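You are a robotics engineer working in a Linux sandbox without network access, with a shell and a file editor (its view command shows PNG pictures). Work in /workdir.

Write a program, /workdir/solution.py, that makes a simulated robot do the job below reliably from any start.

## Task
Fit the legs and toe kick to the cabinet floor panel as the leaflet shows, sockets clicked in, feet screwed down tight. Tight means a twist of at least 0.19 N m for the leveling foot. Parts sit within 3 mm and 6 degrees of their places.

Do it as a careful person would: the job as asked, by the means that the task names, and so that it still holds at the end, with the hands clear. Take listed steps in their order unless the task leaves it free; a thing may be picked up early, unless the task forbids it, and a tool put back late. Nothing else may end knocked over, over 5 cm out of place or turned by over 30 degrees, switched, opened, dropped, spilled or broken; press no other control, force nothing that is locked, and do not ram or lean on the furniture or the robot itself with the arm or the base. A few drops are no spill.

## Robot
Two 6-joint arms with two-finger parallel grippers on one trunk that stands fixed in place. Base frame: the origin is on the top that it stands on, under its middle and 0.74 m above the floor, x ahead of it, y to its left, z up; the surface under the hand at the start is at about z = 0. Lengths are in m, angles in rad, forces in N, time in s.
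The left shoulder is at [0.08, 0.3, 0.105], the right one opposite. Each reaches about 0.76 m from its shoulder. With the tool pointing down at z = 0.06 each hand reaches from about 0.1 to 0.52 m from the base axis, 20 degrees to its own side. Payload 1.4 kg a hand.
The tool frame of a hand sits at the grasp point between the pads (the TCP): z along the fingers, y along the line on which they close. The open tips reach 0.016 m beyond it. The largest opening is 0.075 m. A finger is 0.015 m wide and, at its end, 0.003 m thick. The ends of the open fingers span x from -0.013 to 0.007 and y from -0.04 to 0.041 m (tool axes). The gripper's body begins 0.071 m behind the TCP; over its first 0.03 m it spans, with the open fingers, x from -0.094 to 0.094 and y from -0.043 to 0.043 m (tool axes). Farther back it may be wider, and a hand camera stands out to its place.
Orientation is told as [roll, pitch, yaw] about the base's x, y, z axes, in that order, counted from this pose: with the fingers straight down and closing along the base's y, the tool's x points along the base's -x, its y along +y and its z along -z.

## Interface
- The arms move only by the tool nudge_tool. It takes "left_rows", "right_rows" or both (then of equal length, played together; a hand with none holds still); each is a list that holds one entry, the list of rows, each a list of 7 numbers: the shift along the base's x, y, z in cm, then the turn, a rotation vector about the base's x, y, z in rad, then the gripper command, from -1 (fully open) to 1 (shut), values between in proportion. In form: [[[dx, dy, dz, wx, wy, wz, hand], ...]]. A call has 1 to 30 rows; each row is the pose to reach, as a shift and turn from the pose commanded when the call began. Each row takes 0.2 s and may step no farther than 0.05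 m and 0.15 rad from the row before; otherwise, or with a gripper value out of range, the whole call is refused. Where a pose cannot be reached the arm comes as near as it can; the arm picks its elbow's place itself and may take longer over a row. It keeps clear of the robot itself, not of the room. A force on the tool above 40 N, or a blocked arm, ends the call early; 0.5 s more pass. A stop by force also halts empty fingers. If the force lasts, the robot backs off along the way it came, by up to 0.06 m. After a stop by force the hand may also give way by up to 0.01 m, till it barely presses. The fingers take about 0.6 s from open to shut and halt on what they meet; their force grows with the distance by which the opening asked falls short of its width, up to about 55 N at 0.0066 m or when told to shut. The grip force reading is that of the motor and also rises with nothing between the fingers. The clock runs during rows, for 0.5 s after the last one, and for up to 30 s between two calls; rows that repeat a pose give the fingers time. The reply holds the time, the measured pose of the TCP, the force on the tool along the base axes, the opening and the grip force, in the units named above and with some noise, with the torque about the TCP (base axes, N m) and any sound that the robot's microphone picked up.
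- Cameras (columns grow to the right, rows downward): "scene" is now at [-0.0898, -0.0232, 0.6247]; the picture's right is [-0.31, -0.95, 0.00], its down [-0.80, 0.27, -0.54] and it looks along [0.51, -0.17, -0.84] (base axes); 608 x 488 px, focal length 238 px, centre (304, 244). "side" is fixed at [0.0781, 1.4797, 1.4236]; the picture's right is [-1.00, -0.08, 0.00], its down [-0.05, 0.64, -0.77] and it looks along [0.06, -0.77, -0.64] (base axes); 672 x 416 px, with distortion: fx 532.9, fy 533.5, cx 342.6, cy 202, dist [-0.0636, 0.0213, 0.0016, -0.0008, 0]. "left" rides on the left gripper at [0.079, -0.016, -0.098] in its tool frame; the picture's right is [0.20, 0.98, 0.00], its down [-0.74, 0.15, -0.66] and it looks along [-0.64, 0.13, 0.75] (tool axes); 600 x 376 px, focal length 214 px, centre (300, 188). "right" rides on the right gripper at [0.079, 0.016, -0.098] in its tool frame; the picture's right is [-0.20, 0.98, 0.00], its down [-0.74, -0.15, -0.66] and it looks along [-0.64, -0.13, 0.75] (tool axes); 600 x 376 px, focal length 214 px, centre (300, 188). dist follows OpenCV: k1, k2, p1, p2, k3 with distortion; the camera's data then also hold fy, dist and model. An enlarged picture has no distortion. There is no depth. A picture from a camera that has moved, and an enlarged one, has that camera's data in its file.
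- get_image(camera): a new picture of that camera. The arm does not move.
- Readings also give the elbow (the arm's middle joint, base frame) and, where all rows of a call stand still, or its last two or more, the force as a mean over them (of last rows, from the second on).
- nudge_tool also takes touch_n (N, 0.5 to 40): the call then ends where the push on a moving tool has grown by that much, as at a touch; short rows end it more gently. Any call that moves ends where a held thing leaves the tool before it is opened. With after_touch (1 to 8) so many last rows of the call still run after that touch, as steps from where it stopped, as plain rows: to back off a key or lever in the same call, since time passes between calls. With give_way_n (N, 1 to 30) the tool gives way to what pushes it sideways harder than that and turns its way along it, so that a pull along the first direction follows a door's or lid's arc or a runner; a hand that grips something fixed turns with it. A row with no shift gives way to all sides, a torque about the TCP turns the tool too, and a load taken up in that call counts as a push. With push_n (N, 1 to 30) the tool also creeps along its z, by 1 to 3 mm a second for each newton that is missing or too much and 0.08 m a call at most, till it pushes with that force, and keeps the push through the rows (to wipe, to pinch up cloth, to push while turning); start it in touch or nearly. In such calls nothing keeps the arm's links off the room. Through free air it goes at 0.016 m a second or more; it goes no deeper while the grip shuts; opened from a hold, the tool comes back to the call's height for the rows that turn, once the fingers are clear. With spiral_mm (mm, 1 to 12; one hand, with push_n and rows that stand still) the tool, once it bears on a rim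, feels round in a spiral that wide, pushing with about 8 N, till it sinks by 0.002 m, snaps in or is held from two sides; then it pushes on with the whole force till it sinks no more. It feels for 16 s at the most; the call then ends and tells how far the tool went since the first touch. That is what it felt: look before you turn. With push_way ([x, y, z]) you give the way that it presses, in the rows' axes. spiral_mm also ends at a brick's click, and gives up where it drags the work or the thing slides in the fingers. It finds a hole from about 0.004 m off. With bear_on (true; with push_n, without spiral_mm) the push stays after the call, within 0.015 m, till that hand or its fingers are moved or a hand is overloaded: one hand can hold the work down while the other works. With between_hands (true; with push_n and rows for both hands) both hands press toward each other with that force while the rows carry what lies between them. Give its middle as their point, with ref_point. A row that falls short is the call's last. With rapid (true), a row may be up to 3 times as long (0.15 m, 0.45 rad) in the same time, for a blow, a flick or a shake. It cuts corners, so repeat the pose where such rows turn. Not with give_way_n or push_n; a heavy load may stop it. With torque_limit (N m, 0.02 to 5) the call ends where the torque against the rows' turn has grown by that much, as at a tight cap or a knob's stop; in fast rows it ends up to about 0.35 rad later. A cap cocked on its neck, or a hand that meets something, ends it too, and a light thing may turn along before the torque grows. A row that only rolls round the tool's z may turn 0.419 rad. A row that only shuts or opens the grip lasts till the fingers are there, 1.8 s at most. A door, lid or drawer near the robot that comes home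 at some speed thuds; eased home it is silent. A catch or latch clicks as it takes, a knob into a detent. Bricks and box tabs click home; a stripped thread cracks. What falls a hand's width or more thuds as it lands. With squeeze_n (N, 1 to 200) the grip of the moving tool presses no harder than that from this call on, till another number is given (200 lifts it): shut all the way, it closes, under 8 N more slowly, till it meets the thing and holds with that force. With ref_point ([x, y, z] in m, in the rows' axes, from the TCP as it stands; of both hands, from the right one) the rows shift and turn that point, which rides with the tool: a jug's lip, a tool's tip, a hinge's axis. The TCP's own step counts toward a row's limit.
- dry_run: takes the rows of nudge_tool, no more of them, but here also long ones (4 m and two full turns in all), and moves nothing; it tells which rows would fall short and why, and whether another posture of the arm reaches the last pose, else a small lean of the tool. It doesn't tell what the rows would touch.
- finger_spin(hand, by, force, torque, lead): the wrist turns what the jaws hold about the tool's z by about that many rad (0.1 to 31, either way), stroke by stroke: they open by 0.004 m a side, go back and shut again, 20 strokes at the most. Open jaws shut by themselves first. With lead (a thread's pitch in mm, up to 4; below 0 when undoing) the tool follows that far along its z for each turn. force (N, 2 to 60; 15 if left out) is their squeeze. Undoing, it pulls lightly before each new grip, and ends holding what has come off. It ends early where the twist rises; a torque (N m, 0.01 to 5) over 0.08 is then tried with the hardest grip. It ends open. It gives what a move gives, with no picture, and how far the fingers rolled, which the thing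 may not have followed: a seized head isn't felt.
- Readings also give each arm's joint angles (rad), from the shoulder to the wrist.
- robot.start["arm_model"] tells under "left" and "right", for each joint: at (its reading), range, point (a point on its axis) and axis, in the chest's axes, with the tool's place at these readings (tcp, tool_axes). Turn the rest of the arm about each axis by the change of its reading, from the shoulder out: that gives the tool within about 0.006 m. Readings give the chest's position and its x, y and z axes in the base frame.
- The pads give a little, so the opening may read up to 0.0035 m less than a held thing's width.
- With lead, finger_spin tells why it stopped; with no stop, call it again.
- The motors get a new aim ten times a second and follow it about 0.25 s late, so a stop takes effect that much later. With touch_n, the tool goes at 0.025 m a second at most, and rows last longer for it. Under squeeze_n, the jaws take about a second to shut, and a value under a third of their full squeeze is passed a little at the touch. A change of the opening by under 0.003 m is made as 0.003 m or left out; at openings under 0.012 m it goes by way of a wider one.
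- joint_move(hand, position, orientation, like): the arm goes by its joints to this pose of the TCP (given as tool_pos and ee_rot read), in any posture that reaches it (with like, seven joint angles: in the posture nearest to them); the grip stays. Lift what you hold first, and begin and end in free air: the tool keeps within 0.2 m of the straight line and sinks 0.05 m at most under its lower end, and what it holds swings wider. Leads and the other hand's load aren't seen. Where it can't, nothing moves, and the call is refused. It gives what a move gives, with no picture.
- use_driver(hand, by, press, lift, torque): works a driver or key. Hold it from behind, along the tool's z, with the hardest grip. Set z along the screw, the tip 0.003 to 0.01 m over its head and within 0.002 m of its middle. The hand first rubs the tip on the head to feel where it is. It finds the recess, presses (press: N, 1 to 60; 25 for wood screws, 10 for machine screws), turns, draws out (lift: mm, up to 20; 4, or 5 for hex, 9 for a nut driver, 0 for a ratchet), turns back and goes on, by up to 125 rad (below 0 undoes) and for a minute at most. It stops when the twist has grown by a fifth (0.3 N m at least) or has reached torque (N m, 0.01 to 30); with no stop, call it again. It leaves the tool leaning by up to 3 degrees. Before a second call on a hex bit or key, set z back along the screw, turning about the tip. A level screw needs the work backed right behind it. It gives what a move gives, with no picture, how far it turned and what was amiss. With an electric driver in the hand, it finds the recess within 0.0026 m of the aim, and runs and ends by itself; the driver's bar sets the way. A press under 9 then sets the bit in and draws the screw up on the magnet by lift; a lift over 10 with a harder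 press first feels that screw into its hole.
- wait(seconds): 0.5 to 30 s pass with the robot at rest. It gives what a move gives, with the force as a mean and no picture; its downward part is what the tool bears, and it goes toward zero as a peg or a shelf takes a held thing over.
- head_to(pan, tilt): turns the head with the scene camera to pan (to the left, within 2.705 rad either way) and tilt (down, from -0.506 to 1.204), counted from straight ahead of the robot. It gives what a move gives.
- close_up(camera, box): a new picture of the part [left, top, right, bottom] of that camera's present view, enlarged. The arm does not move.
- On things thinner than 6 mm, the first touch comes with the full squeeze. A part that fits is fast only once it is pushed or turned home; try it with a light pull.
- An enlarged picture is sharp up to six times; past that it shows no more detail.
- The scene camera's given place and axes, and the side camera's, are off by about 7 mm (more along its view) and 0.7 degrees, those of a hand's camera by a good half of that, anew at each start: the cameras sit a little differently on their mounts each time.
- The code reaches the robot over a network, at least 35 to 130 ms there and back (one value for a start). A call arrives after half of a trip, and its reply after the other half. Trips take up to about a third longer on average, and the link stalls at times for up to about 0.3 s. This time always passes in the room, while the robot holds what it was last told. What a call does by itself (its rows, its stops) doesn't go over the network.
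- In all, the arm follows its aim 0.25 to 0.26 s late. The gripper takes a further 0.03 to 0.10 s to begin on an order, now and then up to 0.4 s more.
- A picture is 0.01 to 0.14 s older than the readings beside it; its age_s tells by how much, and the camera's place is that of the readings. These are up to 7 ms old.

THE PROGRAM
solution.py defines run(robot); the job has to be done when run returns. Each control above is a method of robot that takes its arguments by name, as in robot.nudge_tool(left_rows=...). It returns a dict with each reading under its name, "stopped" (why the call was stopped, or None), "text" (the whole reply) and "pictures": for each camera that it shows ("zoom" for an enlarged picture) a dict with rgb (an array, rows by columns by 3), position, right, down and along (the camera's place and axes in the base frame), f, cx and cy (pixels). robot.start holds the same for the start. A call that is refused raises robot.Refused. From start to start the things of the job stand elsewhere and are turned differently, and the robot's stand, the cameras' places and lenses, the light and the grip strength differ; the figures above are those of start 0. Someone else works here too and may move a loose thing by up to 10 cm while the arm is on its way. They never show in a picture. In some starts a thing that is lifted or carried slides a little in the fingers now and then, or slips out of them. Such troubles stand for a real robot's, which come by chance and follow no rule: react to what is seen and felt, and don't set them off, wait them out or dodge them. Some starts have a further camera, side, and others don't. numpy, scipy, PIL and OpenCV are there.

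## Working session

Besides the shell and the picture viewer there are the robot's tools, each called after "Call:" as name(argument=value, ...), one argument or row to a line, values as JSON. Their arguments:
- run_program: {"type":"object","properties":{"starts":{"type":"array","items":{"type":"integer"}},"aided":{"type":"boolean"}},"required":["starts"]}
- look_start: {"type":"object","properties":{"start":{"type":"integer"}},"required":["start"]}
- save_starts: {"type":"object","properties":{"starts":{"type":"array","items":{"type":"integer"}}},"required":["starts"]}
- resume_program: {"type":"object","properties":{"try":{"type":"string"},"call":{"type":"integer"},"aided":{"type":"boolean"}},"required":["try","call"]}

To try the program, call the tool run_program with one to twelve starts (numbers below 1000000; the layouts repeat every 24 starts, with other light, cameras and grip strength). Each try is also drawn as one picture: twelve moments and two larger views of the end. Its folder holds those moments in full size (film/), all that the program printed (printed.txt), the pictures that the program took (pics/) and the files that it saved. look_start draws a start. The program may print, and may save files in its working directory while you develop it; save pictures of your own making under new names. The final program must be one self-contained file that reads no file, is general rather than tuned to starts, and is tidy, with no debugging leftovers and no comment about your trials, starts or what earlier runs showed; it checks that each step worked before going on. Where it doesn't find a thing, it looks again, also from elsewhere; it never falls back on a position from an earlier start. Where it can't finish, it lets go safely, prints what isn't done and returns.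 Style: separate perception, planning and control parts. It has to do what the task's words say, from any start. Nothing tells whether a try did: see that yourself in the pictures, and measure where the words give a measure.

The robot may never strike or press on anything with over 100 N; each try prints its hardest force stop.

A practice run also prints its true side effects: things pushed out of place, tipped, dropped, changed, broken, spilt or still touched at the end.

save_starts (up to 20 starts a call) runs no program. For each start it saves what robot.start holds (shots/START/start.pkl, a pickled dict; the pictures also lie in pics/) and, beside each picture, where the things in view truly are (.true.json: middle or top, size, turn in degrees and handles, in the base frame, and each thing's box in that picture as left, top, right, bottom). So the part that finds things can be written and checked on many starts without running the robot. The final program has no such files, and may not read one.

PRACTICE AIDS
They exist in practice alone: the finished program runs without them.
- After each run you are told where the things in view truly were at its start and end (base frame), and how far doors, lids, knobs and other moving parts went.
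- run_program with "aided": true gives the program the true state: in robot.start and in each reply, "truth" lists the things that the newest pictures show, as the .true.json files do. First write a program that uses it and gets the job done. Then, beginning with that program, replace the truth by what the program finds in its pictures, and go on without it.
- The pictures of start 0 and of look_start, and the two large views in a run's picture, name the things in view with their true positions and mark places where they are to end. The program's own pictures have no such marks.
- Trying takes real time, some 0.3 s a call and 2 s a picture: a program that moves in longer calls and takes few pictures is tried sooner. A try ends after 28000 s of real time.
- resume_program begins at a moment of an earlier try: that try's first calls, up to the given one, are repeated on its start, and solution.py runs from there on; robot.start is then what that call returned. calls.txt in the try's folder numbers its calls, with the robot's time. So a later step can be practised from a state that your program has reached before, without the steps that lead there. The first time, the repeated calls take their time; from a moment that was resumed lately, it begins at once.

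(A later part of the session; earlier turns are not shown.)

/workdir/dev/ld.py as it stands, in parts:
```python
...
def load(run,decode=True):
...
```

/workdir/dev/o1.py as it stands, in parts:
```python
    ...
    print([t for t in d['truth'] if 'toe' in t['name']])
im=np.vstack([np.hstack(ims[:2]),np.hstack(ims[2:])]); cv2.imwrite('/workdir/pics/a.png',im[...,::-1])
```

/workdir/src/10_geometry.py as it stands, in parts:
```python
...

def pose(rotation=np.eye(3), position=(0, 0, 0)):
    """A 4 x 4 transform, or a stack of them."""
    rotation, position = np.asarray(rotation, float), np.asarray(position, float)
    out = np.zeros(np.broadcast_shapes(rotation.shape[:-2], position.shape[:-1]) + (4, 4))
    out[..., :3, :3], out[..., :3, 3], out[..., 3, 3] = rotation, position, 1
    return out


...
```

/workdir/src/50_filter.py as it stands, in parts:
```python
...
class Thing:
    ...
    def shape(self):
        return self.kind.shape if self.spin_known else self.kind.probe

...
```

Call:
run_program(
  starts=[220,221,222,223,224,225,226,228,229,230,231,232],
)

```text
start 220: the program ran to its end; ended at 1453 s after 853 calls; force stops 0; side effects: none; picture: runs/080_start220/film.png
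truly, at the start (base frame, m): leg post middle [0.21, -0.425, 0.057], turned -90.0 degrees; leg post middle [0.28, -0.425, 0.057], turned -90.0 degrees; leg post middle [0.35, -0.425, 0.057], turned -90.0 degrees; leg post middle [0.42, -0.425, 0.057], turned -90.0 degrees; kick board clip middle [0.416, 0.161, 0.015], turned -111.0 degrees; kick board clip middle [0.358, 0.249, 0.015], turned -103.0 degrees; toe kick board middle [0.365, 0.08, 0.042], turned 0.0 degrees; leg socket middle [0.102, 0.151, 0.019], turned -109.0 degrees; leveling foot middle [0.104, -0.498, 0.02], turned -105.0 degrees; leg socket middle [0.196, 0.205, 0.019], turned -66.0 degrees; leveling foot middle [0.182, -0.575, 0.02], turned -96.0 degrees; leg socket middle [0.292, 0.165, 0.019], turned -68.0 degrees; leveling foot middle [0.379, -0.508, 0.02], turned -69.0 degrees; leg socket middle [0.264, 0.291, 0.019], turned -72.0 degrees; leveling foot middle [0.294, -0.634, 0.02], turned -103.0 degrees; screw box middle [0.358, -0.891, 0.238], turned -86.0 degrees
truly, at the end (base frame, m): leg post middle [0.224, -0.305, 0.075], turned -34.0 degrees; leg post middle [0.225, -0.035, 0.075], turned 28.0 degrees; leg post middle [0.355, -0.305, 0.075], turned -27.0 degrees; leg post middle [0.355, -0.035, 0.075], turned -27.0 degrees; kick board clip middle [0.369, -0.305, 0.038], turned -90.0 degrees; kick board clip middle [0.37, -0.035, 0.038], turned -90.0 degrees; toe kick board middle [0.4, -0.17, 0.062], turned 90.0 degrees; leg socket middle [0.355, -0.305, 0.027], turned 89.0 degrees; leveling foot middle [0.224, -0.305, 0.124], turned 42.0 degrees; leg socket middle [0.224, -0.305, 0.027], turned 30.0 degrees; leveling foot middle [0.225, -0.035, 0.124], turned -48.0 degrees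; leg socket middle [0.225, -0.035, 0.027], turned -151.0 degrees; leveling foot middle [0.355, -0.035, 0.124], turned 64.0 degrees; leg socket middle [0.355, -0.035, 0.027], turned -91.0 degrees; leveling foot middle [0.355, -0.305, 0.124], turned -98.0 degrees; cabinet floor panel middle [0.3, -0.17, 0.009], turned -90.0 degrees
Setback: the toe kick board doesn't sit in its place
All parts are fitted and the feet are tight.

start 221: the program ran to its end; ended at 1389 s after 844 calls; force stops 0; side effects: none; picture: runs/080_start221/film.png
truly, at the start (base frame, m): leg post middle [0.21, -0.425, 0.057], turned -90.0 degrees; leg post middle [0.28, -0.425, 0.057], turned -90.0 degrees; leg post middle [0.35, -0.425, 0.057], turned -90.0 degrees; leg post middle [0.42, -0.425, 0.057], turned -90.0 degrees; kick board clip middle [0.478, 0.166, 0.015], turned -56.0 degrees; kick board clip middle [0.413, 0.293, 0.015], turned -86.0 degrees; toe kick board middle [0.365, 0.08, 0.042], turned 0.0 degrees; leg socket middle [0.101, 0.083, 0.019], turned -59.0 degrees; leveling foot middle [0.103, -0.48, 0.02], turned -83.0 degrees; leg socket middle [0.192, 0.189, 0.019], turned -78.0 degrees; leveling foot middle [0.152, -0.577, 0.02], turned -52.0 degrees; leg socket middle [0.293, 0.154, 0.019], turned -87.0 degrees; leveling foot middle [0.31, -0.519, 0.02], turned -88.0 degrees; leg socket middle [0.29, 0.234, 0.019], turned -75.0 degrees; leveling foot middle [0.36, -0.615, 0.02], turned -52.0 degrees; screw box middle [0.359, -0.89, 0.298], turned -88.0 degrees
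truly, at the end (base frame, m): leg post middle [0.225, -0.304, 0.075], turned -39.0 degrees; leg post middle [0.225, -0.034, 0.075], turned 27.0 degrees; leg post middle [0.355, -0.304, 0.075], turned -86.0 degrees; leg post middle [0.355, -0.034, 0.075], turned -27.0 degrees; kick board clip middle [0.37, -0.304, 0.038], turned -90.0 degrees; kick board clip middle [0.37, -0.034, 0.038], turned -90.0 degrees; toe kick board middle [0.4, -0.17, 0.062], turned 90.0 degrees; leg socket middle [0.355, -0.304, 0.027], turned 30.0 degrees; leveling foot middle [0.225, -0.304, 0.125], turned 49.0 degrees; leg socket middle [0.225, -0.304, 0.027], turned 145.0 degrees; leveling foot middle [0.225, -0.034, 0.124], turned 4.0 degrees; leg socket middle [0.355, -0.034, 0.027], turned -30.0 degrees; leveling foot middle [0.355, -0.034, 0.124], turned 5.0 degrees; leg socket middle [0.225, -0.034, 0.027], turned -151.0 degrees; leveling foot middle [0.355, -0.304, 0.124], turned -54.0 degrees; cabinet floor panel middle [0.3, -0.169, 0.009], turned -90.0 degrees
Setback: the leg socket is not where it was
All parts are fitted and the feet are tight.

start 222: the program ran to its end; ended at 1475 s after 852 calls; force stops 0; side effects: none; picture: runs/080_start222/film.png
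truly, at the start (base frame, m): leg post middle [0.21, -0.425, 0.057], turned -90.0 degrees; leg post middle [0.28, -0.425, 0.057], turned -90.0 degrees; leg post middle [0.35, -0.425, 0.057], turned -90.0 degrees; leg post middle [0.42, -0.425, 0.057], turned -90.0 degrees; kick board clip middle [0.402, 0.17, 0.015], turned -79.0 degrees; kick board clip middle [0.522, 0.169, 0.015], turned -97.0 degrees; toe kick board middle [0.365, 0.08, 0.042], turned 0.0 degrees; leg socket middle [0.119, 0.058, 0.019], turned -67.0 degrees; leveling foot middle [0.131, -0.515, 0.02], turned -74.0 degrees; leg socket middle [0.208, 0.187, 0.019], turned -92.0 degrees; leveling foot middle [0.21, -0.545, 0.02], turned -84.0 degrees; leg socket middle [0.292, 0.165, 0.019], turned -68.0 degrees; leveling foot middle [0.382, -0.514, 0.02], turned -79.0 degrees; leg socket middle [0.206, 0.288, 0.019], turned -91.0 degrees; leveling foot middle [0.392, -0.628, 0.02], turned -45.0 degrees; screw box middle [0.358, -0.891, 0.238], turned -86.0 degrees
truly, at the end (base frame, m): leg post middle [0.225, -0.304, 0.075], turned 29.0 degrees; leg post middle [0.225, -0.035, 0.075], turned -34.0 degrees; leg post middle [0.355, -0.035, 0.075], turned -28.0 degrees; leg post middle [0.355, -0.305, 0.075], turned -87.0 degrees; kick board clip middle [0.37, -0.035, 0.038], turned -90.0 degrees; kick board clip middle [0.37, -0.305, 0.038], turned -90.0 degrees; toe kick board middle [0.4, -0.171, 0.062], turned 90.0 degrees; leg socket middle [0.355, -0.305, 0.027], turned -151.0 degrees; leveling foot middle [0.225, -0.304, 0.124], turned 47.0 degrees; leg socket middle [0.225, -0.305, 0.027], turned -91.0 degrees; leveling foot middle [0.225, -0.035, 0.124], turned -27.0 degrees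; leg socket middle [0.225, -0.035, 0.027], turned -151.0 degrees; leveling foot middle [0.355, -0.035, 0.124], turned 27.0 degrees; leg socket middle [0.355, -0.035, 0.027], turned -91.0 degrees; leveling foot middle [0.356, -0.305, 0.124], turned -12.0 degrees; cabinet floor panel middle [0.3, -0.17, 0.009], turned -90.0 degrees
Setback: the kick board clip is not where it was
All parts are fitted and the feet are tight.

start 223: the program ran to its end; ended at 1462 s after 878 calls; force stops 0; side effects: none; picture: runs/080_start223/film.png
truly, at the start (base frame, m): leg post middle [0.21, -0.425, 0.057], turned -90.0 degrees; leg post middle [0.28, -0.425, 0.057], turned -90.0 degrees; leg post middle [0.35, -0.425, 0.057], turned -90.0 degrees; leg post middle [0.42, -0.425, 0.057], turned -90.0 degrees; kick board clip middle [0.417, 0.158, 0.015], turned -105.0 degrees; kick board clip middle [0.392, 0.277, 0.015], turned -66.0 degrees; toe kick board middle [0.365, 0.08, 0.042], turned 0.0 degrees; leg socket middle [0.142, 0.145, 0.019], turned -81.0 degrees; leveling foot middle [0.084, -0.439, 0.02], turned -98.0 degrees; leg socket middle [0.146, 0.232, 0.019], turned -89.0 degrees; leveling foot middle [0.158, -0.538, 0.02], turned -62.0 degrees; leg socket middle [0.271, 0.161, 0.019], turned -96.0 degrees; leveling foot middle [0.334, -0.511, 0.02], turned -86.0 degrees; leg socket middle [0.24, 0.274, 0.019], turned -34.0 degrees; leveling foot middle [0.254, -0.642, 0.02], turned -35.0 degrees; cabinet floor panel middle [0.3, -0.17, 0.009], turned -90.0 degrees
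truly, at the end (base frame, m): leg post middle [0.225, -0.305, 0.075], turned -33.0 degrees; leg post middle [0.225, -0.035, 0.075], turned -33.0 degrees; leg post middle [0.355, -0.305, 0.075], turned -86.0 degrees; leg post middle [0.355, -0.035, 0.075], turned -26.0 degrees; kick board clip middle [0.37, -0.305, 0.038], turned -90.0 degrees; kick board clip middle [0.37, -0.035, 0.038], turned -90.0 degrees; toe kick board middle [0.4, -0.17, 0.062], turned 90.0 degrees; leg socket middle [0.355, -0.305, 0.027], turned 150.0 degrees; leveling foot middle [0.225, -0.305, 0.124], turned -123.0 degrees; leg socket middle [0.225, -0.305, 0.027], turned -90.0 degrees; leveling foot middle [0.356, -0.305, 0.124], turned 35.0 degrees; leg socket middle [0.225, -0.035, 0.027], turned -92.0 degrees; leveling foot middle [0.355, -0.035, 0.124], turned 56.0 degrees; leg socket middle [0.355, -0.035, 0.027], turned -150.0 degrees; leveling foot middle [0.225, -0.035, 0.124], turned 104.0 degrees; cabinet floor panel middle [0.3, -0.17, 0.009], turned -90.0 degrees
All parts are fitted and the feet are tight.

start 224: the program ran to its end; ended at 1554 s after 903 calls; force stops 0; side effects: none; picture: runs/080_start224/film.png
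truly, at the start (base frame, m): leg post middle [0.21, -0.425, 0.057], turned -90.0 degrees; leg post middle [0.28, -0.425, 0.057], turned -90.0 degrees; leg post middle [0.35, -0.425, 0.057], turned -90.0 degrees; leg post middle [0.42, -0.425, 0.057], turned -90.0 degrees; kick board clip middle [0.477, 0.172, 0.015], turned -71.0 degrees; kick board clip middle [0.414, 0.269, 0.015], turned -85.0 degrees; toe kick board middle [0.365, 0.08, 0.042], turned 0.0 degrees; leg socket middle [0.096, 0.077, 0.019], turned -124.0 degrees; leveling foot middle [0.098, -0.506, 0.02], turned -97.0 degrees; leg socket middle [0.177, 0.17, 0.019], turned -74.0 degrees; leveling foot middle [0.125, -0.611, 0.02], turned -70.0 degrees; leg socket middle [0.292, 0.165, 0.019], turned -68.0 degrees; leveling foot middle [0.335, -0.507, 0.02], turned -70.0 degrees; leg socket middle [0.191, 0.287, 0.019], turned -68.0 degrees; leveling foot middle [0.392, -0.634, 0.02], turned -50.0 degrees; screw box middle [0.358, -0.891, 0.238], turned -86.0 degrees
truly, at the end (base frame, m): leg post middle [0.225, -0.305, 0.075], turned -33.0 degrees; leg post middle [0.225, -0.035, 0.075], turned 29.0 degrees; leg post middle [0.355, -0.305, 0.075], turned -92.0 degrees; leg post middle [0.355, -0.035, 0.075], turned -28.0 degrees; kick board clip middle [0.37, -0.306, 0.038], turned -92.0 degrees; kick board clip middle [0.37, -0.036, 0.038], turned -90.0 degrees; toe kick board middle [0.4, -0.17, 0.062], turned 90.0 degrees; leg socket middle [0.355, -0.305, 0.027], turned -36.0 degrees; leveling foot middle [0.225, -0.305, 0.124], turned 44.0 degrees; leg socket middle [0.225, -0.035, 0.027], turned -90.0 degrees; leveling foot middle [0.225, -0.035, 0.124], turned 1.0 degrees; leg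 socket middle [0.355, -0.035, 0.027], turned 88.0 degrees; leveling foot middle [0.356, -0.035, 0.124], turned 41.0 degrees; leg socket middle [0.225, -0.305, 0.027], turned 29.0 degrees; leveling foot middle [0.355, -0.305, 0.124], turned -40.0 degrees; cabinet floor panel middle [0.3, -0.17, 0.009], turned -90.0 degrees
Setback: the fingers missed the leg socket
All parts are fitted and the feet are tight.

start 225: the program ran to its end; ended at 1486 s after 915 calls; force stops 0; side effects: none; picture: runs/080_start225/film.png
truly, at the start (base frame, m): leg post middle [0.16, -0.475, 0.057], turned -90.0 degrees; leg post middle [0.23, -0.475, 0.057], turned -90.0 degrees; leg post middle [0.3, -0.475, 0.057], turned -90.0 degrees; leg post middle [0.37, -0.475, 0.057], turned -90.0 degrees; kick board clip middle [0.473, 0.103, 0.015], turned -97.0 degrees; kick board clip middle [0.371, 0.113, 0.015], turned -117.0 degrees; toe kick board middle [0.315, 0.03, 0.042], turned 0.0 degrees; leg socket middle [0.149, 0.117, 0.019], turned -98.0 degrees; leveling foot middle [0.093, -0.539, 0.02], turned -75.0 degrees; leg socket middle [0.157, 0.215, 0.019], turned -96.0 degrees; leveling foot middle [0.076, -0.668, 0.02], turned -103.0 degrees; leg socket middle [0.237, 0.104, 0.019], turned -71.0 degrees; leveling foot middle [0.266, -0.563, 0.02], turned -69.0 degrees; leveling foot middle [0.177, -0.64, 0.02], turned -53.0 degrees; cabinet base leaflet middle [0.537, -0.306, 0.133], turned -84.0 degrees; cabinet floor panel middle [0.25, -0.22, 0.009], turned -90.0 degrees
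truly, at the end (base frame, m): leg post middle [0.176, -0.358, 0.075], turned -34.0 degrees; leg post middle [0.176, -0.088, 0.075], turned 28.0 degrees; leg post middle [0.306, -0.358, 0.075], turned -87.0 degrees; leg post middle [0.306, -0.088, 0.075], turned -26.0 degrees; kick board clip middle [0.321, -0.358, 0.038], turned -90.0 degrees; kick board clip middle [0.321, -0.088, 0.038], turned -90.0 degrees; toe kick board middle [0.351, -0.223, 0.062], turned 90.0 degrees; leg socket middle [0.306, -0.088, 0.027], turned -150.0 degrees; leveling foot middle [0.176, -0.088, 0.124], turned 72.0 degrees; leg socket middle [0.176, -0.358, 0.027], turned -31.0 degrees; leveling foot middle [0.176, -0.358, 0.124], turned 26.0 degrees; leg socket middle [0.306, -0.358, 0.027], turned -91.0 degrees; leveling foot middle [0.306, -0.088, 0.124], turned 78.0 degrees; leg socket middle [0.176, -0.088, 0.027], turned -90.0 degrees; leveling foot middle [0.306, -0.358, 0.124], turned -57.0 degrees; cabinet floor panel middle [0.251, -0.223, 0.009], turned -90.0 degrees
Setback: the toe kick board doesn't sit in its place
All parts are fitted and the feet are tight.

start 226: the program ran to its end; ended at 1385 s after 850 calls; force stops 0; side effects: none; picture: runs/080_start226/film.png
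truly, at the start (base frame, m): leg post middle [0.21, -0.425, 0.057], turned -90.0 degrees; leg post middle [0.28, -0.425, 0.057], turned -90.0 degrees; leg post middle [0.35, -0.425, 0.057], turned -90.0 degrees; leg post middle [0.42, -0.425, 0.057], turned -90.0 degrees; kick board clip middle [0.376, 0.167, 0.015], turned -72.0 degrees; kick board clip middle [0.431, 0.29, 0.015], turned -126.0 degrees; toe kick board middle [0.352, 0.081, 0.042], turned 0.0 degrees; leg socket middle [0.099, 0.122, 0.019], turned -60.0 degrees; leveling foot middle [0.132, -0.45, 0.02], turned -68.0 degrees; leg socket middle [0.183, 0.211, 0.019], turned -87.0 degrees; leveling foot middle [0.169, -0.639, 0.02], turned -65.0 degrees; leg socket middle [0.276, 0.161, 0.019], turned -78.0 degrees; leveling foot middle [0.339, -0.512, 0.02], turned -87.0 degrees; leg socket middle [0.292, 0.255, 0.019], turned -39.0 degrees; leveling foot middle [0.367, -0.596, 0.02], turned -44.0 degrees; screw box middle [0.359, -0.89, 0.298], turned -88.0 degrees
truly, at the end (base frame, m): leg post middle [0.225, -0.305, 0.075], turned -30.0 degrees; leg post middle [0.224, -0.035, 0.075], turned 27.0 degrees; leg post middle [0.355, -0.305, 0.075], turned -28.0 degrees; leg post middle [0.355, -0.035, 0.075], turned -27.0 degrees; kick board clip middle [0.369, -0.305, 0.038], turned -90.0 degrees; kick board clip middle [0.369, -0.034, 0.038], turned -90.0 degrees; toe kick board middle [0.4, -0.169, 0.062], turned 90.0 degrees; leg socket middle [0.355, -0.305, 0.027], turned -31.0 degrees; leveling foot middle [0.225, -0.305, 0.124], turned -42.0 degrees; leg socket middle [0.225, -0.035, 0.027], turned -92.0 degrees; leveling foot middle [0.224, -0.035, 0.124], turned 6.0 degrees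; leg socket middle [0.225, -0.305, 0.027], turned -147.0 degrees; leveling foot middle [0.355, -0.035, 0.124], turned 40.0 degrees; leg socket middle [0.355, -0.035, 0.027], turned -90.0 degrees; leveling foot middle [0.355, -0.305, 0.124], turned -55.0 degrees; cabinet floor panel middle [0.3, -0.17, 0.009], turned -90.0 degrees
Setback: the leg socket is not where it was
All parts are fitted and the feet are tight.

start 228: the program ran to its end; ended at 1511 s after 909 calls; force stops 0; side effects: none; picture: runs/080_start228/film.png
truly, at the start (base frame, m): leg post middle [0.21, -0.425, 0.057], turned -90.0 degrees; leg post middle [0.28, -0.425, 0.057], turned -90.0 degrees; leg post middle [0.35, -0.425, 0.057], turned -90.0 degrees; leg post middle [0.42, -0.425, 0.057], turned -90.0 degrees; kick board clip middle [0.431, 0.172, 0.015], turned -79.0 degrees; kick board clip middle [0.443, 0.277, 0.015], turned -79.0 degrees; toe kick board middle [0.365, 0.08, 0.042], turned 0.0 degrees; leg socket middle [0.12, 0.057, 0.019], turned -62.0 degrees; leg socket middle [0.137, 0.198, 0.019], turned -45.0 degrees; leveling foot middle [0.18, -0.631, 0.02], turned -122.0 degrees; leg socket middle [0.277, 0.166, 0.019], turned -79.0 degrees; leveling foot middle [0.342, -0.517, 0.02], turned -83.0 degrees; leg socket middle [0.298, 0.267, 0.019], turned -32.0 degrees; leveling foot middle [0.224, -0.508, 0.02], turned -76.0 degrees; screw box middle [0.358, -0.891, 0.238], turned -86.0 degrees; screw box middle [0.359, -0.89, 0.298], turned -88.0 degrees
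truly, at the end (base frame, m): leg post middle [0.225, -0.305, 0.075], turned -33.0 degrees; leg post middle [0.225, -0.035, 0.075], turned -32.0 degrees; leg post middle [0.355, -0.304, 0.075], turned -86.0 degrees; leg post middle [0.355, -0.035, 0.075], turned -27.0 degrees; kick board clip middle [0.37, -0.304, 0.038], turned -90.0 degrees; kick board clip middle [0.37, -0.035, 0.038], turned -90.0 degrees; toe kick board middle [0.4, -0.171, 0.062], turned 90.0 degrees; leg socket middle [0.225, -0.305, 0.027], turned -91.0 degrees; leveling foot middle [0.225, -0.305, 0.124], turned 75.0 degrees; leg socket middle [0.225, -0.035, 0.027], turned 150.0 degrees; leveling foot middle [0.225, -0.035, 0.124], turned -64.0 degrees; leg socket middle [0.355, -0.305, 0.027], turned -149.0 degrees; leveling foot middle [0.355, -0.304, 0.124], turned -115.0 degrees; leg socket middle [0.355, -0.035, 0.027], turned -91.0 degrees; leveling foot middle [0.355, -0.035, 0.124], turned 41.0 degrees; cabinet floor panel middle [0.3, -0.17, 0.009], turned -90.0 degrees
Setback: the leveling foot can't be found
All parts are fitted and the feet are tight.

start 229: the program ran to its end; ended at 1480 s after 898 calls; force stops 0; side effects: none; picture: runs/080_start229/film.png
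truly, at the start (base frame, m): leg post middle [0.16, -0.475, 0.057], turned -90.0 degrees; leg post middle [0.23, -0.475, 0.057], turned -90.0 degrees; leg post middle [0.3, -0.475, 0.057], turned -90.0 degrees; leg post middle [0.37, -0.475, 0.057], turned -90.0 degrees; kick board clip middle [0.455, 0.108, 0.015], turned -90.0 degrees; kick board clip middle [0.309, 0.221, 0.015], turned -114.0 degrees; toe kick board middle [0.315, 0.03, 0.042], turned 0.0 degrees; leg socket middle [0.135, 0.103, 0.019], turned -75.0 degrees; leveling foot middle [0.063, -0.488, 0.02], turned -101.0 degrees; leg socket middle [0.032, 0.125, 0.019], turned -95.0 degrees; leveling foot middle [0.126, -0.616, 0.02], turned -91.0 degrees; leg socket middle [0.253, 0.101, 0.019], turned -86.0 degrees; leveling foot middle [0.294, -0.568, 0.02], turned -92.0 degrees; leg socket middle [0.137, 0.193, 0.019], turned -55.0 degrees; leveling foot middle [0.29, -0.666, 0.02], turned -72.0 degrees; cabinet base leaflet middle [0.56, -0.306, 0.133], turned -94.0 degrees
truly, at the end (base frame, m): leg post middle [0.174, -0.355, 0.075], turned -93.0 degrees; leg post middle [0.174, -0.085, 0.075], turned 30.0 degrees; leg post middle [0.304, -0.355, 0.075], turned -88.0 degrees; leg post middle [0.305, -0.085, 0.075], turned -31.0 degrees; kick board clip middle [0.319, -0.355, 0.038], turned -90.0 degrees; kick board clip middle [0.319, -0.085, 0.038], turned -90.0 degrees; toe kick board middle [0.349, -0.22, 0.062], turned 90.0 degrees; leg socket middle [0.304, -0.085, 0.027], turned -91.0 degrees; leveling foot middle [0.174, -0.355, 0.124], turned 7.0 degrees; leg socket middle [0.174, -0.085, 0.027], turned -89.0 degrees; leveling foot middle [0.305, -0.085, 0.124], turned 52.0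 degrees; leg socket middle [0.304, -0.355, 0.027], turned -151.0 degrees; leveling foot middle [0.174, -0.085, 0.124], turned -9.0 degrees; leg socket middle [0.174, -0.355, 0.027], turned 31.0 degrees; leveling foot middle [0.304, -0.355, 0.124], turned -74.0 degrees; cabinet floor panel middle [0.249, -0.22, 0.009], turned -90.0 degrees
Setback: the leveling foot is not where it was
All parts are fitted and the feet are tight.

start 230: the program ran to its end; ended at 1056 s after 523 calls; force stops 0; side effects: none; picture: runs/080_start230/film.png
truly, at the start (base frame, m): leg post middle [0.21, -0.425, 0.057], turned -90.0 degrees; leg post middle [0.28, -0.425, 0.057], turned -90.0 degrees; leg post middle [0.35, -0.425, 0.057], turned -90.0 degrees; leg post middle [0.42, -0.425, 0.057], turned -90.0 degrees; kick board clip middle [0.422, 0.165, 0.015], turned -64.0 degrees; kick board clip middle [0.453, 0.268, 0.015], turned -117.0 degrees; toe kick board middle [0.365, 0.08, 0.042], turned 0.0 degrees; leg socket middle [0.116, 0.038, 0.019], turned -128.0 degrees; leveling foot middle [0.197, -0.497, 0.02], turned -94.0 degrees; leg socket middle [0.175, 0.164, 0.019], turned -82.0 degrees; leveling foot middle [0.206, -0.611, 0.02], turned -104.0 degrees; leg socket middle [0.294, 0.154, 0.019], turned -79.0 degrees; leveling foot middle [0.4, -0.548, 0.02], turned -96.0 degrees; leg socket middle [0.302, 0.283, 0.019], turned -74.0 degrees; leveling foot middle [0.31, -0.568, 0.02], turned -78.0 degrees; screw box middle [0.358, -0.891, 0.238], turned -86.0 degrees
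truly, at the end (base frame, m): leg post middle [0.21, -0.425, 0.057], turned -90.0 degrees; leg post middle [0.28, -0.425, 0.057], turned -90.0 degrees; leg post middle [0.35, -0.425, 0.057], turned -90.0 degrees; leg post middle [0.42, -0.425, 0.057], turned -90.0 degrees; kick board clip middle [0.369, -0.035, 0.037], turned -90.0 degrees; kick board clip middle [0.466, 0.24, 0.022], turned 1.0 degrees; toe kick board middle [0.365, 0.08, 0.042], turned 0.0 degrees; leg socket middle [0.224, -0.305, 0.027], turned -31.0 degrees; leveling foot middle [0.197, -0.497, 0.02], turned -94.0 degrees; leg socket middle [0.354, -0.305, 0.027], turned 149.0 degrees; leveling foot middle [0.206, -0.611, 0.02], turned -104.0 degrees; leg socket middle [0.224, -0.035, 0.027], turned -150.0 degrees; leveling foot middle [0.4, -0.548, 0.02], turned -96.0 degrees; leg socket middle [0.354, -0.035, 0.027], turned -90.0 degrees; leveling foot middle [0.31, -0.568, 0.02], turned -78.0 degrees; cabinet floor panel middle [0.299, -0.17, 0.009], turned -90.0 degrees
Setback: stopped in row 5 (left hand): the held thing left the tool; the commanded pose is now the 
Setback: the kick board clip is not where it was
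Setback: the kick board clip can't be found
Setback: the kick board clip can't be found
Setback: the kick board clip can't be found
Setback: the kick board clip can't be found
Setback: the kick board clip can't be found
Setback: the kick board clip can't be found
Setback: the kick board clip can't be found
Setback: the kick board clip can't be found
Setback: the kick board clip can't be found
Not fitted: kick board clip, leg post, leg post, leg post, leg post, toe kick board, leveling foot, leveling foot, leveling foot, leveling foot

start 231: the program ran to its end; ended at 1615 s after 940 calls; force stops 0; side effects: none; picture: runs/080_start231/film.png
truly, at the start (base frame, m): leg post middle [0.21, -0.425, 0.057], turned -90.0 degrees; leg post middle [0.28, -0.425, 0.057], turned -90.0 degrees; leg post middle [0.35, -0.425, 0.057], turned -90.0 degrees; leg post middle [0.42, -0.425, 0.057], turned -90.0 degrees; kick board clip middle [0.462, 0.178, 0.015], turned -89.0 degrees; kick board clip middle [0.475, 0.248, 0.015], turned -92.0 degrees; toe kick board middle [0.365, 0.08, 0.042], turned 0.0 degrees; leg socket middle [0.156, 0.151, 0.019], turned -108.0 degrees; leveling foot middle [0.112, -0.494, 0.02], turned -96.0 degrees; leg socket middle [0.193, 0.245, 0.019], turned -103.0 degrees; leveling foot middle [0.155, -0.598, 0.02], turned -43.0 degrees; leg socket middle [0.276, 0.163, 0.019], turned -68.0 degrees; leveling foot middle [0.253, -0.517, 0.02], turned -92.0 degrees; leg socket middle [0.281, 0.275, 0.019], turned -92.0 degrees; leveling foot middle [0.374, -0.569, 0.02], turned -76.0 degrees; screw box middle [0.359, -0.89, 0.298], turned -88.0 degrees
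truly, at the end (base frame, m): leg post middle [0.225, -0.305, 0.075], turned -34.0 degrees; leg post middle [0.225, -0.035, 0.075], turned 27.0 degrees; leg post middle [0.355, -0.305, 0.075], turned -88.0 degrees; leg post middle [0.355, -0.034, 0.075], turned -26.0 degrees; kick board clip middle [0.37, -0.034, 0.038], turned -90.0 degrees; kick board clip middle [0.37, -0.305, 0.038], turned -90.0 degrees; toe kick board middle [0.4, -0.17, 0.062], turned 90.0 degrees; leg socket middle [0.355, -0.034, 0.027], turned 150.0 degrees; leveling foot middle [0.225, -0.305, 0.124], turned 42.0 degrees; leg socket middle [0.225, -0.305, 0.027], turned -151.0 degrees; leveling foot middle [0.225, -0.035, 0.124], turned 19.0 degrees; leg socket middle [0.355, -0.304, 0.027], turned 149.0 degrees; leveling foot middle [0.355, -0.034, 0.124], turned 36.0 degrees; leg socket middle [0.225, -0.035, 0.027], turned -90.0 degrees; leveling foot middle [0.355, -0.305, 0.124], turned -80.0 degrees; cabinet floor panel middle [0.3, -0.17, 0.009], turned -90.0 degrees
Setback: the toe kick board can't be found
Setback: the toe kick board doesn't sit in its place
Setback: the toe kick board doesn't sit in its place
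All parts are fitted and the feet are tight.

start 232: the program ran to its end; ended at 1565 s after 971 calls; force stops 0; side effects: none; picture: runs/080_start232/film.png
truly, at the start (base frame, m): leg post middle [0.16, -0.475, 0.057], turned -90.0 degrees; leg post middle [0.23, -0.475, 0.057], turned -90.0 degrees; leg post middle [0.3, -0.475, 0.057], turned -90.0 degrees; leg post middle [0.37, -0.475, 0.057], turned -90.0 degrees; kick board clip middle [0.363, 0.116, 0.015], turned -63.0 degrees; kick board clip middle [0.305, 0.253, 0.015], turned -99.0 degrees; toe kick board middle [0.315, 0.03, 0.042], turned 0.0 degrees; leg socket middle [0.141, 0.096, 0.019], turned -102.0 degrees; leveling foot middle [0.139, -0.574, 0.02], turned -91.0 degrees; leg socket middle [0.037, 0.129, 0.019], turned -78.0 degrees; leveling foot middle [0.027, -0.514, 0.02], turned -108.0 degrees; leg socket middle [0.226, 0.106, 0.019], turned -69.0 degrees; leveling foot middle [0.276, -0.562, 0.02], turned -80.0 degrees; leg socket middle [0.196, 0.195, 0.019], turned -36.0 degrees; leveling foot middle [0.335, -0.666, 0.02], turned -59.0 degrees; cabinet base leaflet middle [0.554, -0.342, 0.133], turned -86.0 degrees
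truly, at the end (base frame, m): leg post middle [0.175, -0.355, 0.075], turned -152.0 degrees; leg post middle [0.176, -0.084, 0.075], turned 29.0 degrees; leg post middle [0.306, -0.085, 0.075], turned -27.0 degrees; leg post middle [0.306, -0.355, 0.075], turned -89.0 degrees; kick board clip middle [0.32, -0.355, 0.038], turned -90.0 degrees; kick board clip middle [0.32, -0.085, 0.038], turned -90.0 degrees; toe kick board middle [0.35, -0.22, 0.062], turned 90.0 degrees; leg socket middle [0.175, -0.085, 0.027], turned -91.0 degrees; leveling foot middle [0.177, -0.084, 0.124], turned 20.0 degrees; leg socket middle [0.175, -0.355, 0.027], turned -151.0 degrees; leveling foot middle [0.175, -0.355, 0.124], turned 41.0 degrees; leg socket middle [0.305, -0.355, 0.027], turned -150.0 degrees; leveling foot middle [0.306, -0.085, 0.124], turned 50.0 degrees; leg socket middle [0.305, -0.085, 0.027], turned -91.0 degrees; leveling foot middle [0.306, -0.355, 0.124], turned -34.0 degrees; cabinet floor panel middle [0.25, -0.22, 0.009], turned -90.0 degrees
All parts are fitted and the feet are tight.
```

```bash
cd /workdir; ls runs/080_start230 runs/080_start230/film; ls runs/080_start230/pics | tail -50 | head -20; grep -n "" runs/080_start230/calls.txt | sed -n 215,262p | cut -c1-140
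```

```text
runs/080_start230:
calls.txt
film
film.png
pics
printed.txt
solution.py

runs/080_start230/film:
00_0s.png
01_34s.png
02_75s.png
03_119s.png
04_169s.png
05_240s.png
06_379s.png
07_530s.png
08_692s.png
09_813s.png
10_951s.png
11_1056s.png
519_left.json
519_left.png
522_right.json
522_right.png
524_right.json
524_right.png
526_right.json
526_right.png
528_right.json
528_right.png
532_left.json
532_left.png
534_left.json
534_left.png
536_left.json
536_left.png
538_left.json
538_left.png
540_left.json
540_left.png
215:215 399.2 s nudge_tool
216:216 400.6 s nudge_tool
217:217 400.6 s get_image
218:218 400.9 s close_up
219:219 404.5 s nudge_tool
220:220 405.8 s nudge_tool
221:221 405.9 s get_image
222:222 408.4 s nudge_tool
223:223 408.4 s get_image
224:224 412.3 s nudge_tool
225:225 412.3 s get_image
226:226 416.6 s nudge_tool
227:227 422.4 s nudge_tool
228:228 422.4 s get_image
229:229 429.2 s nudge_tool
230:230 431.7 s nudge_tool
231:231 431.8 s get_image
232:232 435.4 s nudge_tool
233:233 438.5 s nudge_tool
234:234 438.5 s get_image
235:235 442.6 s nudge_tool
236:236 446.8 s nudge_tool
237:237 446.8 s get_image
238:238 449.6 s nudge_tool
239:239 449.7 s get_image
240:240 454.4 s nudge_tool
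241:241 457.2 s nudge_tool
242:242 457.2 s get_image
243:243 460.6 s nudge_tool
244:244 462.2 s nudge_tool
245:245 462.2 s get_image
246:246 466.7 s nudge_tool
247:247 466.8 s get_image
248:248 469.9 s nudge_tool
249:249 469.9 s get_image
250:250 473.4 s nudge_tool
251:251 473.5 s get_image
252:252 476.8 s nudge_tool
253:253 476.8 s get_image
254:254 480.0 s nudge_tool
255:255 480.0 s get_image
256:256 484.6 s nudge_tool
257:257 484.6 s get_image
258:258 487.1 s nudge_tool
259:259 487.2 s get_image
260:260 490.7 s nudge_tool
261:261 490.7 s get_image
262:262 494.1 s nudge_tool
```

View /workdir/runs/080_start230/film.png

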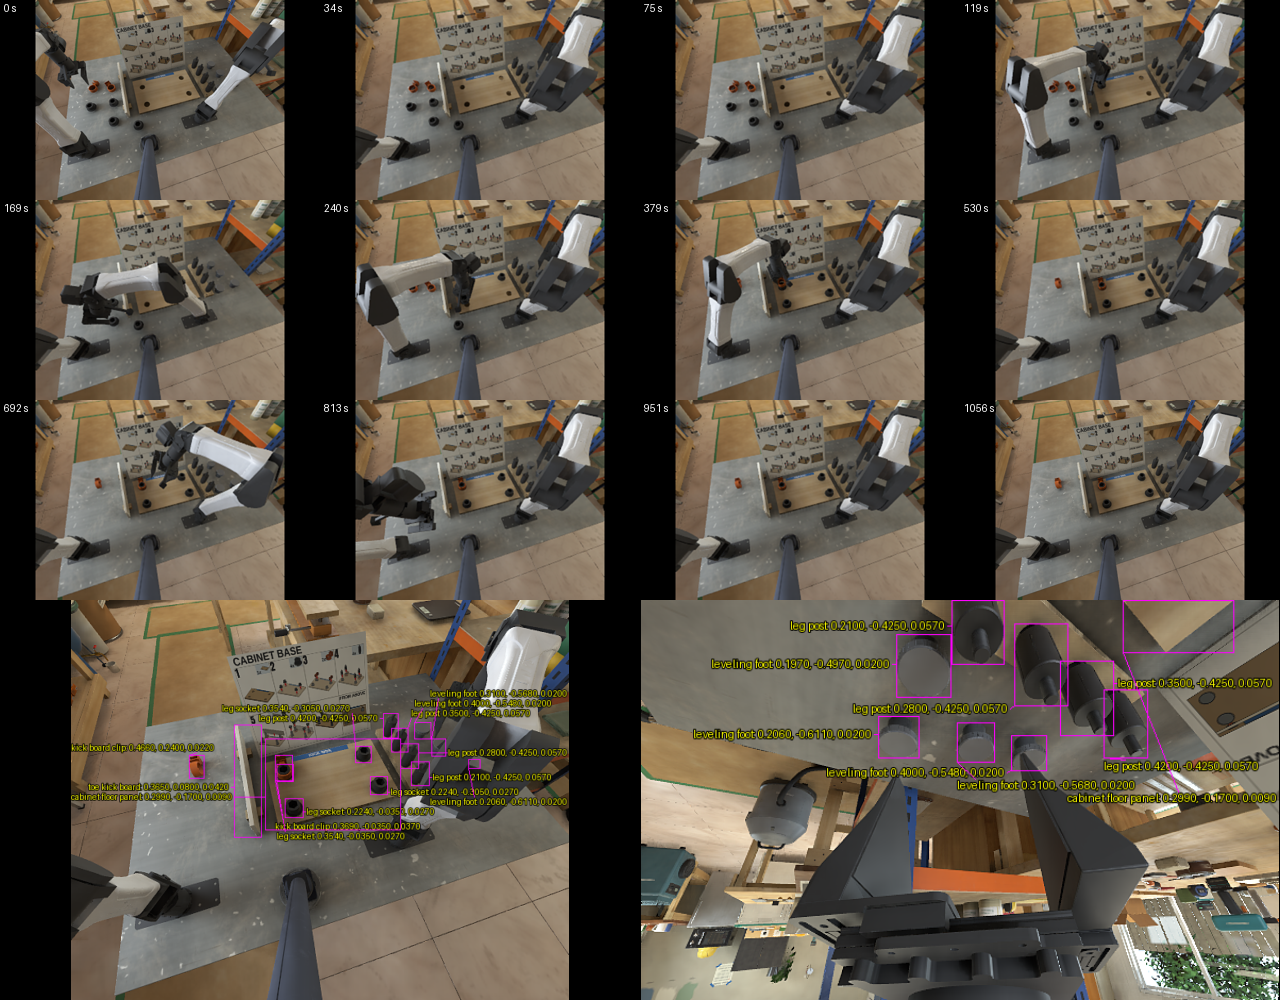

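```bash
cd /workdir; ls runs/080_start230/pics | grep png | wc -l; ls runs/080_start230/pics | grep png | tr '\n' ' ' | cut -c1-2600; cat > dev/crop230.py <<'E'
import json,glob,cv2,numpy as np
out=[]
for j in sorted(glob.glob('/workdir/runs/080_start230/pics/*.json')):
    n=int(j.split('/')[-1].split('_')[0])
    if n<195: continue
    d=json.load(open(j)); 
    try: p=np.array([0.466,0.24,0.022])-d['position']
    except KeyError: print(d.keys()); break
    z=p@d['along']; u=p@d['right']/z*d['f']+d['cx']; v=p@d['down']/z*d['f']+d['cy']
    im=cv2.imread(j[:-5]+'.png'); r=int(0.065*d['f']/z)
    if z>0.05 and r<u<im.shape[1]-r and r<v<im.shape[0]-r:
        c=cv2.resize(im[int(v)-r:int(v)+r,int(u)-r:int(u)+r],(240,240),interpolation=cv2.INTER_CUBIC); cv2.putText(c,str(n),(3,15),0,.5,(0,255,0)); out.append((r,n,c))
out=sorted(sorted(out,key=lambda o:-o[0])[:15],key=lambda o:o[1]); cs=[o[2] for o in out]; cs+=[cs[0]*0]*(-len(cs)%5)
cv2.imwrite('/workdir/pics/a.png',np.vstack([np.hstack(cs[i:i+5]) for i in range(0,len(cs),5)]))
E
python dev/crop230.py
```

```text
195
000_left.png 000_right.png 000_scene.png 000_side.png 005_left.png 007_left.png 011_right.png 016_left.png 020_right.png 024_left.png 028_right.png 031_right.png 034_right.png 037_right.png 041_left.png 045_right.png 049_left.png 053_right.png 055_right.png 059_left.png 060_zoom.png 064_left.png 071_left.png 072_zoom.png 076_left.png 077_zoom.png 084_left.png 085_zoom.png 087_left.png 088_zoom.png 100_left.png 107_right.png 108_zoom.png 110_right.png 120_right.png 121_zoom.png 125_right.png 127_zoom.png 138_right.png 142_left.png 143_zoom.png 146_left.png 154_left.png 155_zoom.png 159_left.png 160_zoom.png 171_left.png 177_right.png 178_zoom.png 184_right.png 190_right.png 191_zoom.png 196_right.png 197_zoom.png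 209_right.png 213_left.png 214_zoom.png 216_left.png 224_left.png 227_left.png 228_zoom.png 231_left.png 238_left.png 239_zoom.png 244_left.png 245_zoom.png 256_left.png 257_zoom.png 260_left.png 262_left.png 264_left.png 268_right.png 271_left.png 274_right.png 278_left.png 280_left.png 283_right.png 286_left.png 288_left.png 290_left.png 293_left.png 295_left.png 297_left.png 299_left.png 301_left.png 303_left.png 305_left.png 307_left.png 310_left.png 312_left.png 315_right.png 317_right.png 320_left.png 324_right.png 327_left.png 330_right.png 332_right.png 336_left.png 338_left.png 341_right.png 344_left.png 346_left.png 348_left.png 351_left.png 353_left.png 355_left.png 357_left.png 360_right.png 362_right.png 365_left.png 369_right.png 372_left.png 374_left.png 377_right.png 381_left.png 383_left.png 385_left.png 387_left.png 389_left.png 392_right.png 394_right.png 396_right.png 398_right.png 401_right.png 403_right.png 406_left.png 408_left.png 411_right.png 414_left.png 416_left.png 419_left.png 421_left.png 424_right.png 427_left.png 429_left.png 432_right.png 434_right.png 437_left.png 441_right.png 444_left.png 446_left.png 448_left.png 450_left.png 452_left.png 454_left.png 457_left.png 459_left.png 462_right.png 465_left.png 468_right.png 470_right.png 472_right.png 475_left.png 477_left.png 480_left.png 482_left.png 484_left.png 487_right.png 490_left.png 493_right.png 495_right.png 498_left.png 501_right.png 505_left.png 507_left.png 509_left.png 511_left.png 513_left.png 515_left.png 517_left.png 519_left.png 522_right.png 524_right.png 526_right.png 528_right.png 532_left.png 534_left.png 536_left.png 538_left.png 540_left.png 543_right.png 546_left.png 548_left.png 551_right.png 553_right.png 557_left.png 560_right.png 562_right.png 565_left.png 567_left.png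 569_left.png 571_left.png 573_left.png 575_left.png 578_right.png 
```

View /workdir/pics/a.png

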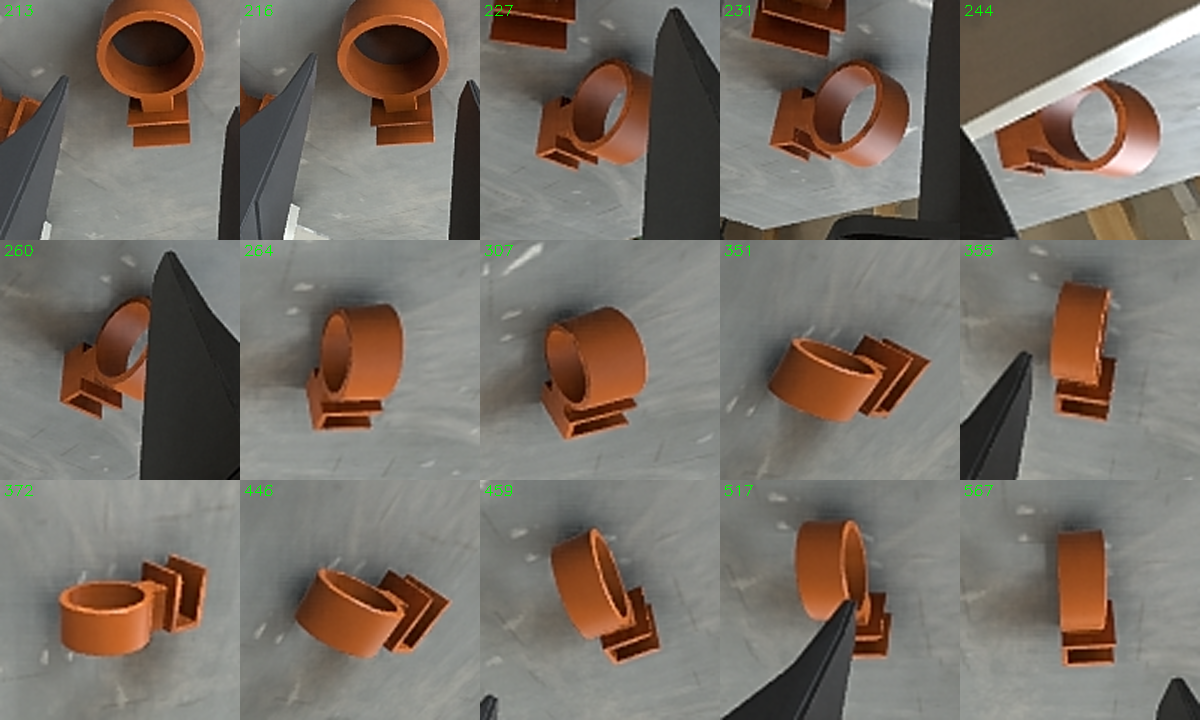

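```bash
cd /workdir; for f in runs/*/printed.txt; do d=$(dirname $f); n=$(grep -c "held thing left" $f); l=""; [ -f $d/out.txt ] && l=$(grep -h "LOST" $d/out.txt | cut -d']' -f2 | tr '\n' ';'); if [ "$n" != 0 -o -n "$l" ]; then echo "$(basename $d) n=$n $l => $(tail -1 $f | cut -c1-50)"; fi; done; ls runs | wc -l
```

```text
036_start35 n=1  LOST kick board clip 0.0; => All parts are fitted and the feet are tight.
037_start51 n=1  LOST toe kick board 0.0; => All parts are fitted and the feet are tight.
046_start1081 n=1  LOST kick board clip 0.0; => All parts are fitted and the feet are tight.
049_start110 n=1  LOST kick board clip 0.0; => All parts are fitted and the feet are tight.
050_start122 n=1  LOST toe kick board 0.0; => Not fitted: toe kick board, leveling foot, levelin
052_start122 n=1  LOST toe kick board 0.0; => Not fitted: toe kick board, leveling foot, levelin
053_start139 n=3  LOST kick board clip 0.0; LOST kick board clip 0.0; LOST toe kick board 0.0; => All parts are fitted and the feet are tight.
058_start148 n=1  LOST toe kick board 0.0; => All parts are fitted and the feet are tight.
059_start159 n=1  => All parts are fitted and the feet are tight.
060_start171 n=1  => Not fitted: kick board clip, leg post, leg post, l
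064_start149 n=0  LOST kick board clip 0.0; LOST kick board clip 0.0; LOST kick board clip 0.0; LOST kick board clip 0.0; => []
065_start149 n=0  LOST kick board clip 0.0; => []
066_start149 n=0  LOST kick board clip 0.0; => Setback: no hand can do this with the kick board c
067_start149 n=0  LOST kick board clip 0.0; LOST kick board clip 0.0; LOST kick board clip 0.0; => Setback: no hand can do this with the kick board c
068_start149 n=0  LOST kick board clip 0.0; => Setback: the picture doesn't tell how the kick boa
071_start184 n=1  LOST kick board clip 0.0; => All parts are fitted and the feet are tight.
079_start212 n=1  LOST toe kick board 0.0; => All parts are fitted and the feet are tight.
079_start217 n=1  LOST kick board clip 0.0; => All parts are fitted and the feet are tight.
080_start230 n=1  => Not fitted: kick board clip, leg post, leg post, l
254
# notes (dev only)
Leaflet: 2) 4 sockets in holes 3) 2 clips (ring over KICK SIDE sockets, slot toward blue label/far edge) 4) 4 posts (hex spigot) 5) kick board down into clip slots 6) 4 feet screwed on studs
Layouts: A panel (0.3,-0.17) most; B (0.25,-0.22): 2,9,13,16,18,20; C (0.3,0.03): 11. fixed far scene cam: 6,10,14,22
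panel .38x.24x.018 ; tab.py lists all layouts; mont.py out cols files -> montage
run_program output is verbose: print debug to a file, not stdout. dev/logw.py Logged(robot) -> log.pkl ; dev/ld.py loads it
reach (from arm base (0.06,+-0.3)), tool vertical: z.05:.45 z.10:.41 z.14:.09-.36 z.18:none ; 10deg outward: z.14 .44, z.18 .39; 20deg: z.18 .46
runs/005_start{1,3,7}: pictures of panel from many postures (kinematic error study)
panel frame (x toward kick side): holes x=-0.075,+0.055 y=+-0.135 r=.0173 ; blue label x .099-.119 y +-.1
kin error model that fits to .4mm/.1deg: base pose 6 (sd 8mm,1deg) + joint offsets (wrist ~2.5deg, others .7deg) + cam mount (4mm,.4deg) + small sag (dev/g3.py)
TCP is 0.044 off the roll joint axis (tool +x); body x in [-.094,0], camera on +x side. Plan: joint EKF (arm calib + part poses) w/ edge fitting, hand cams only; analytic IK + grasp search + regrasp for handover
```

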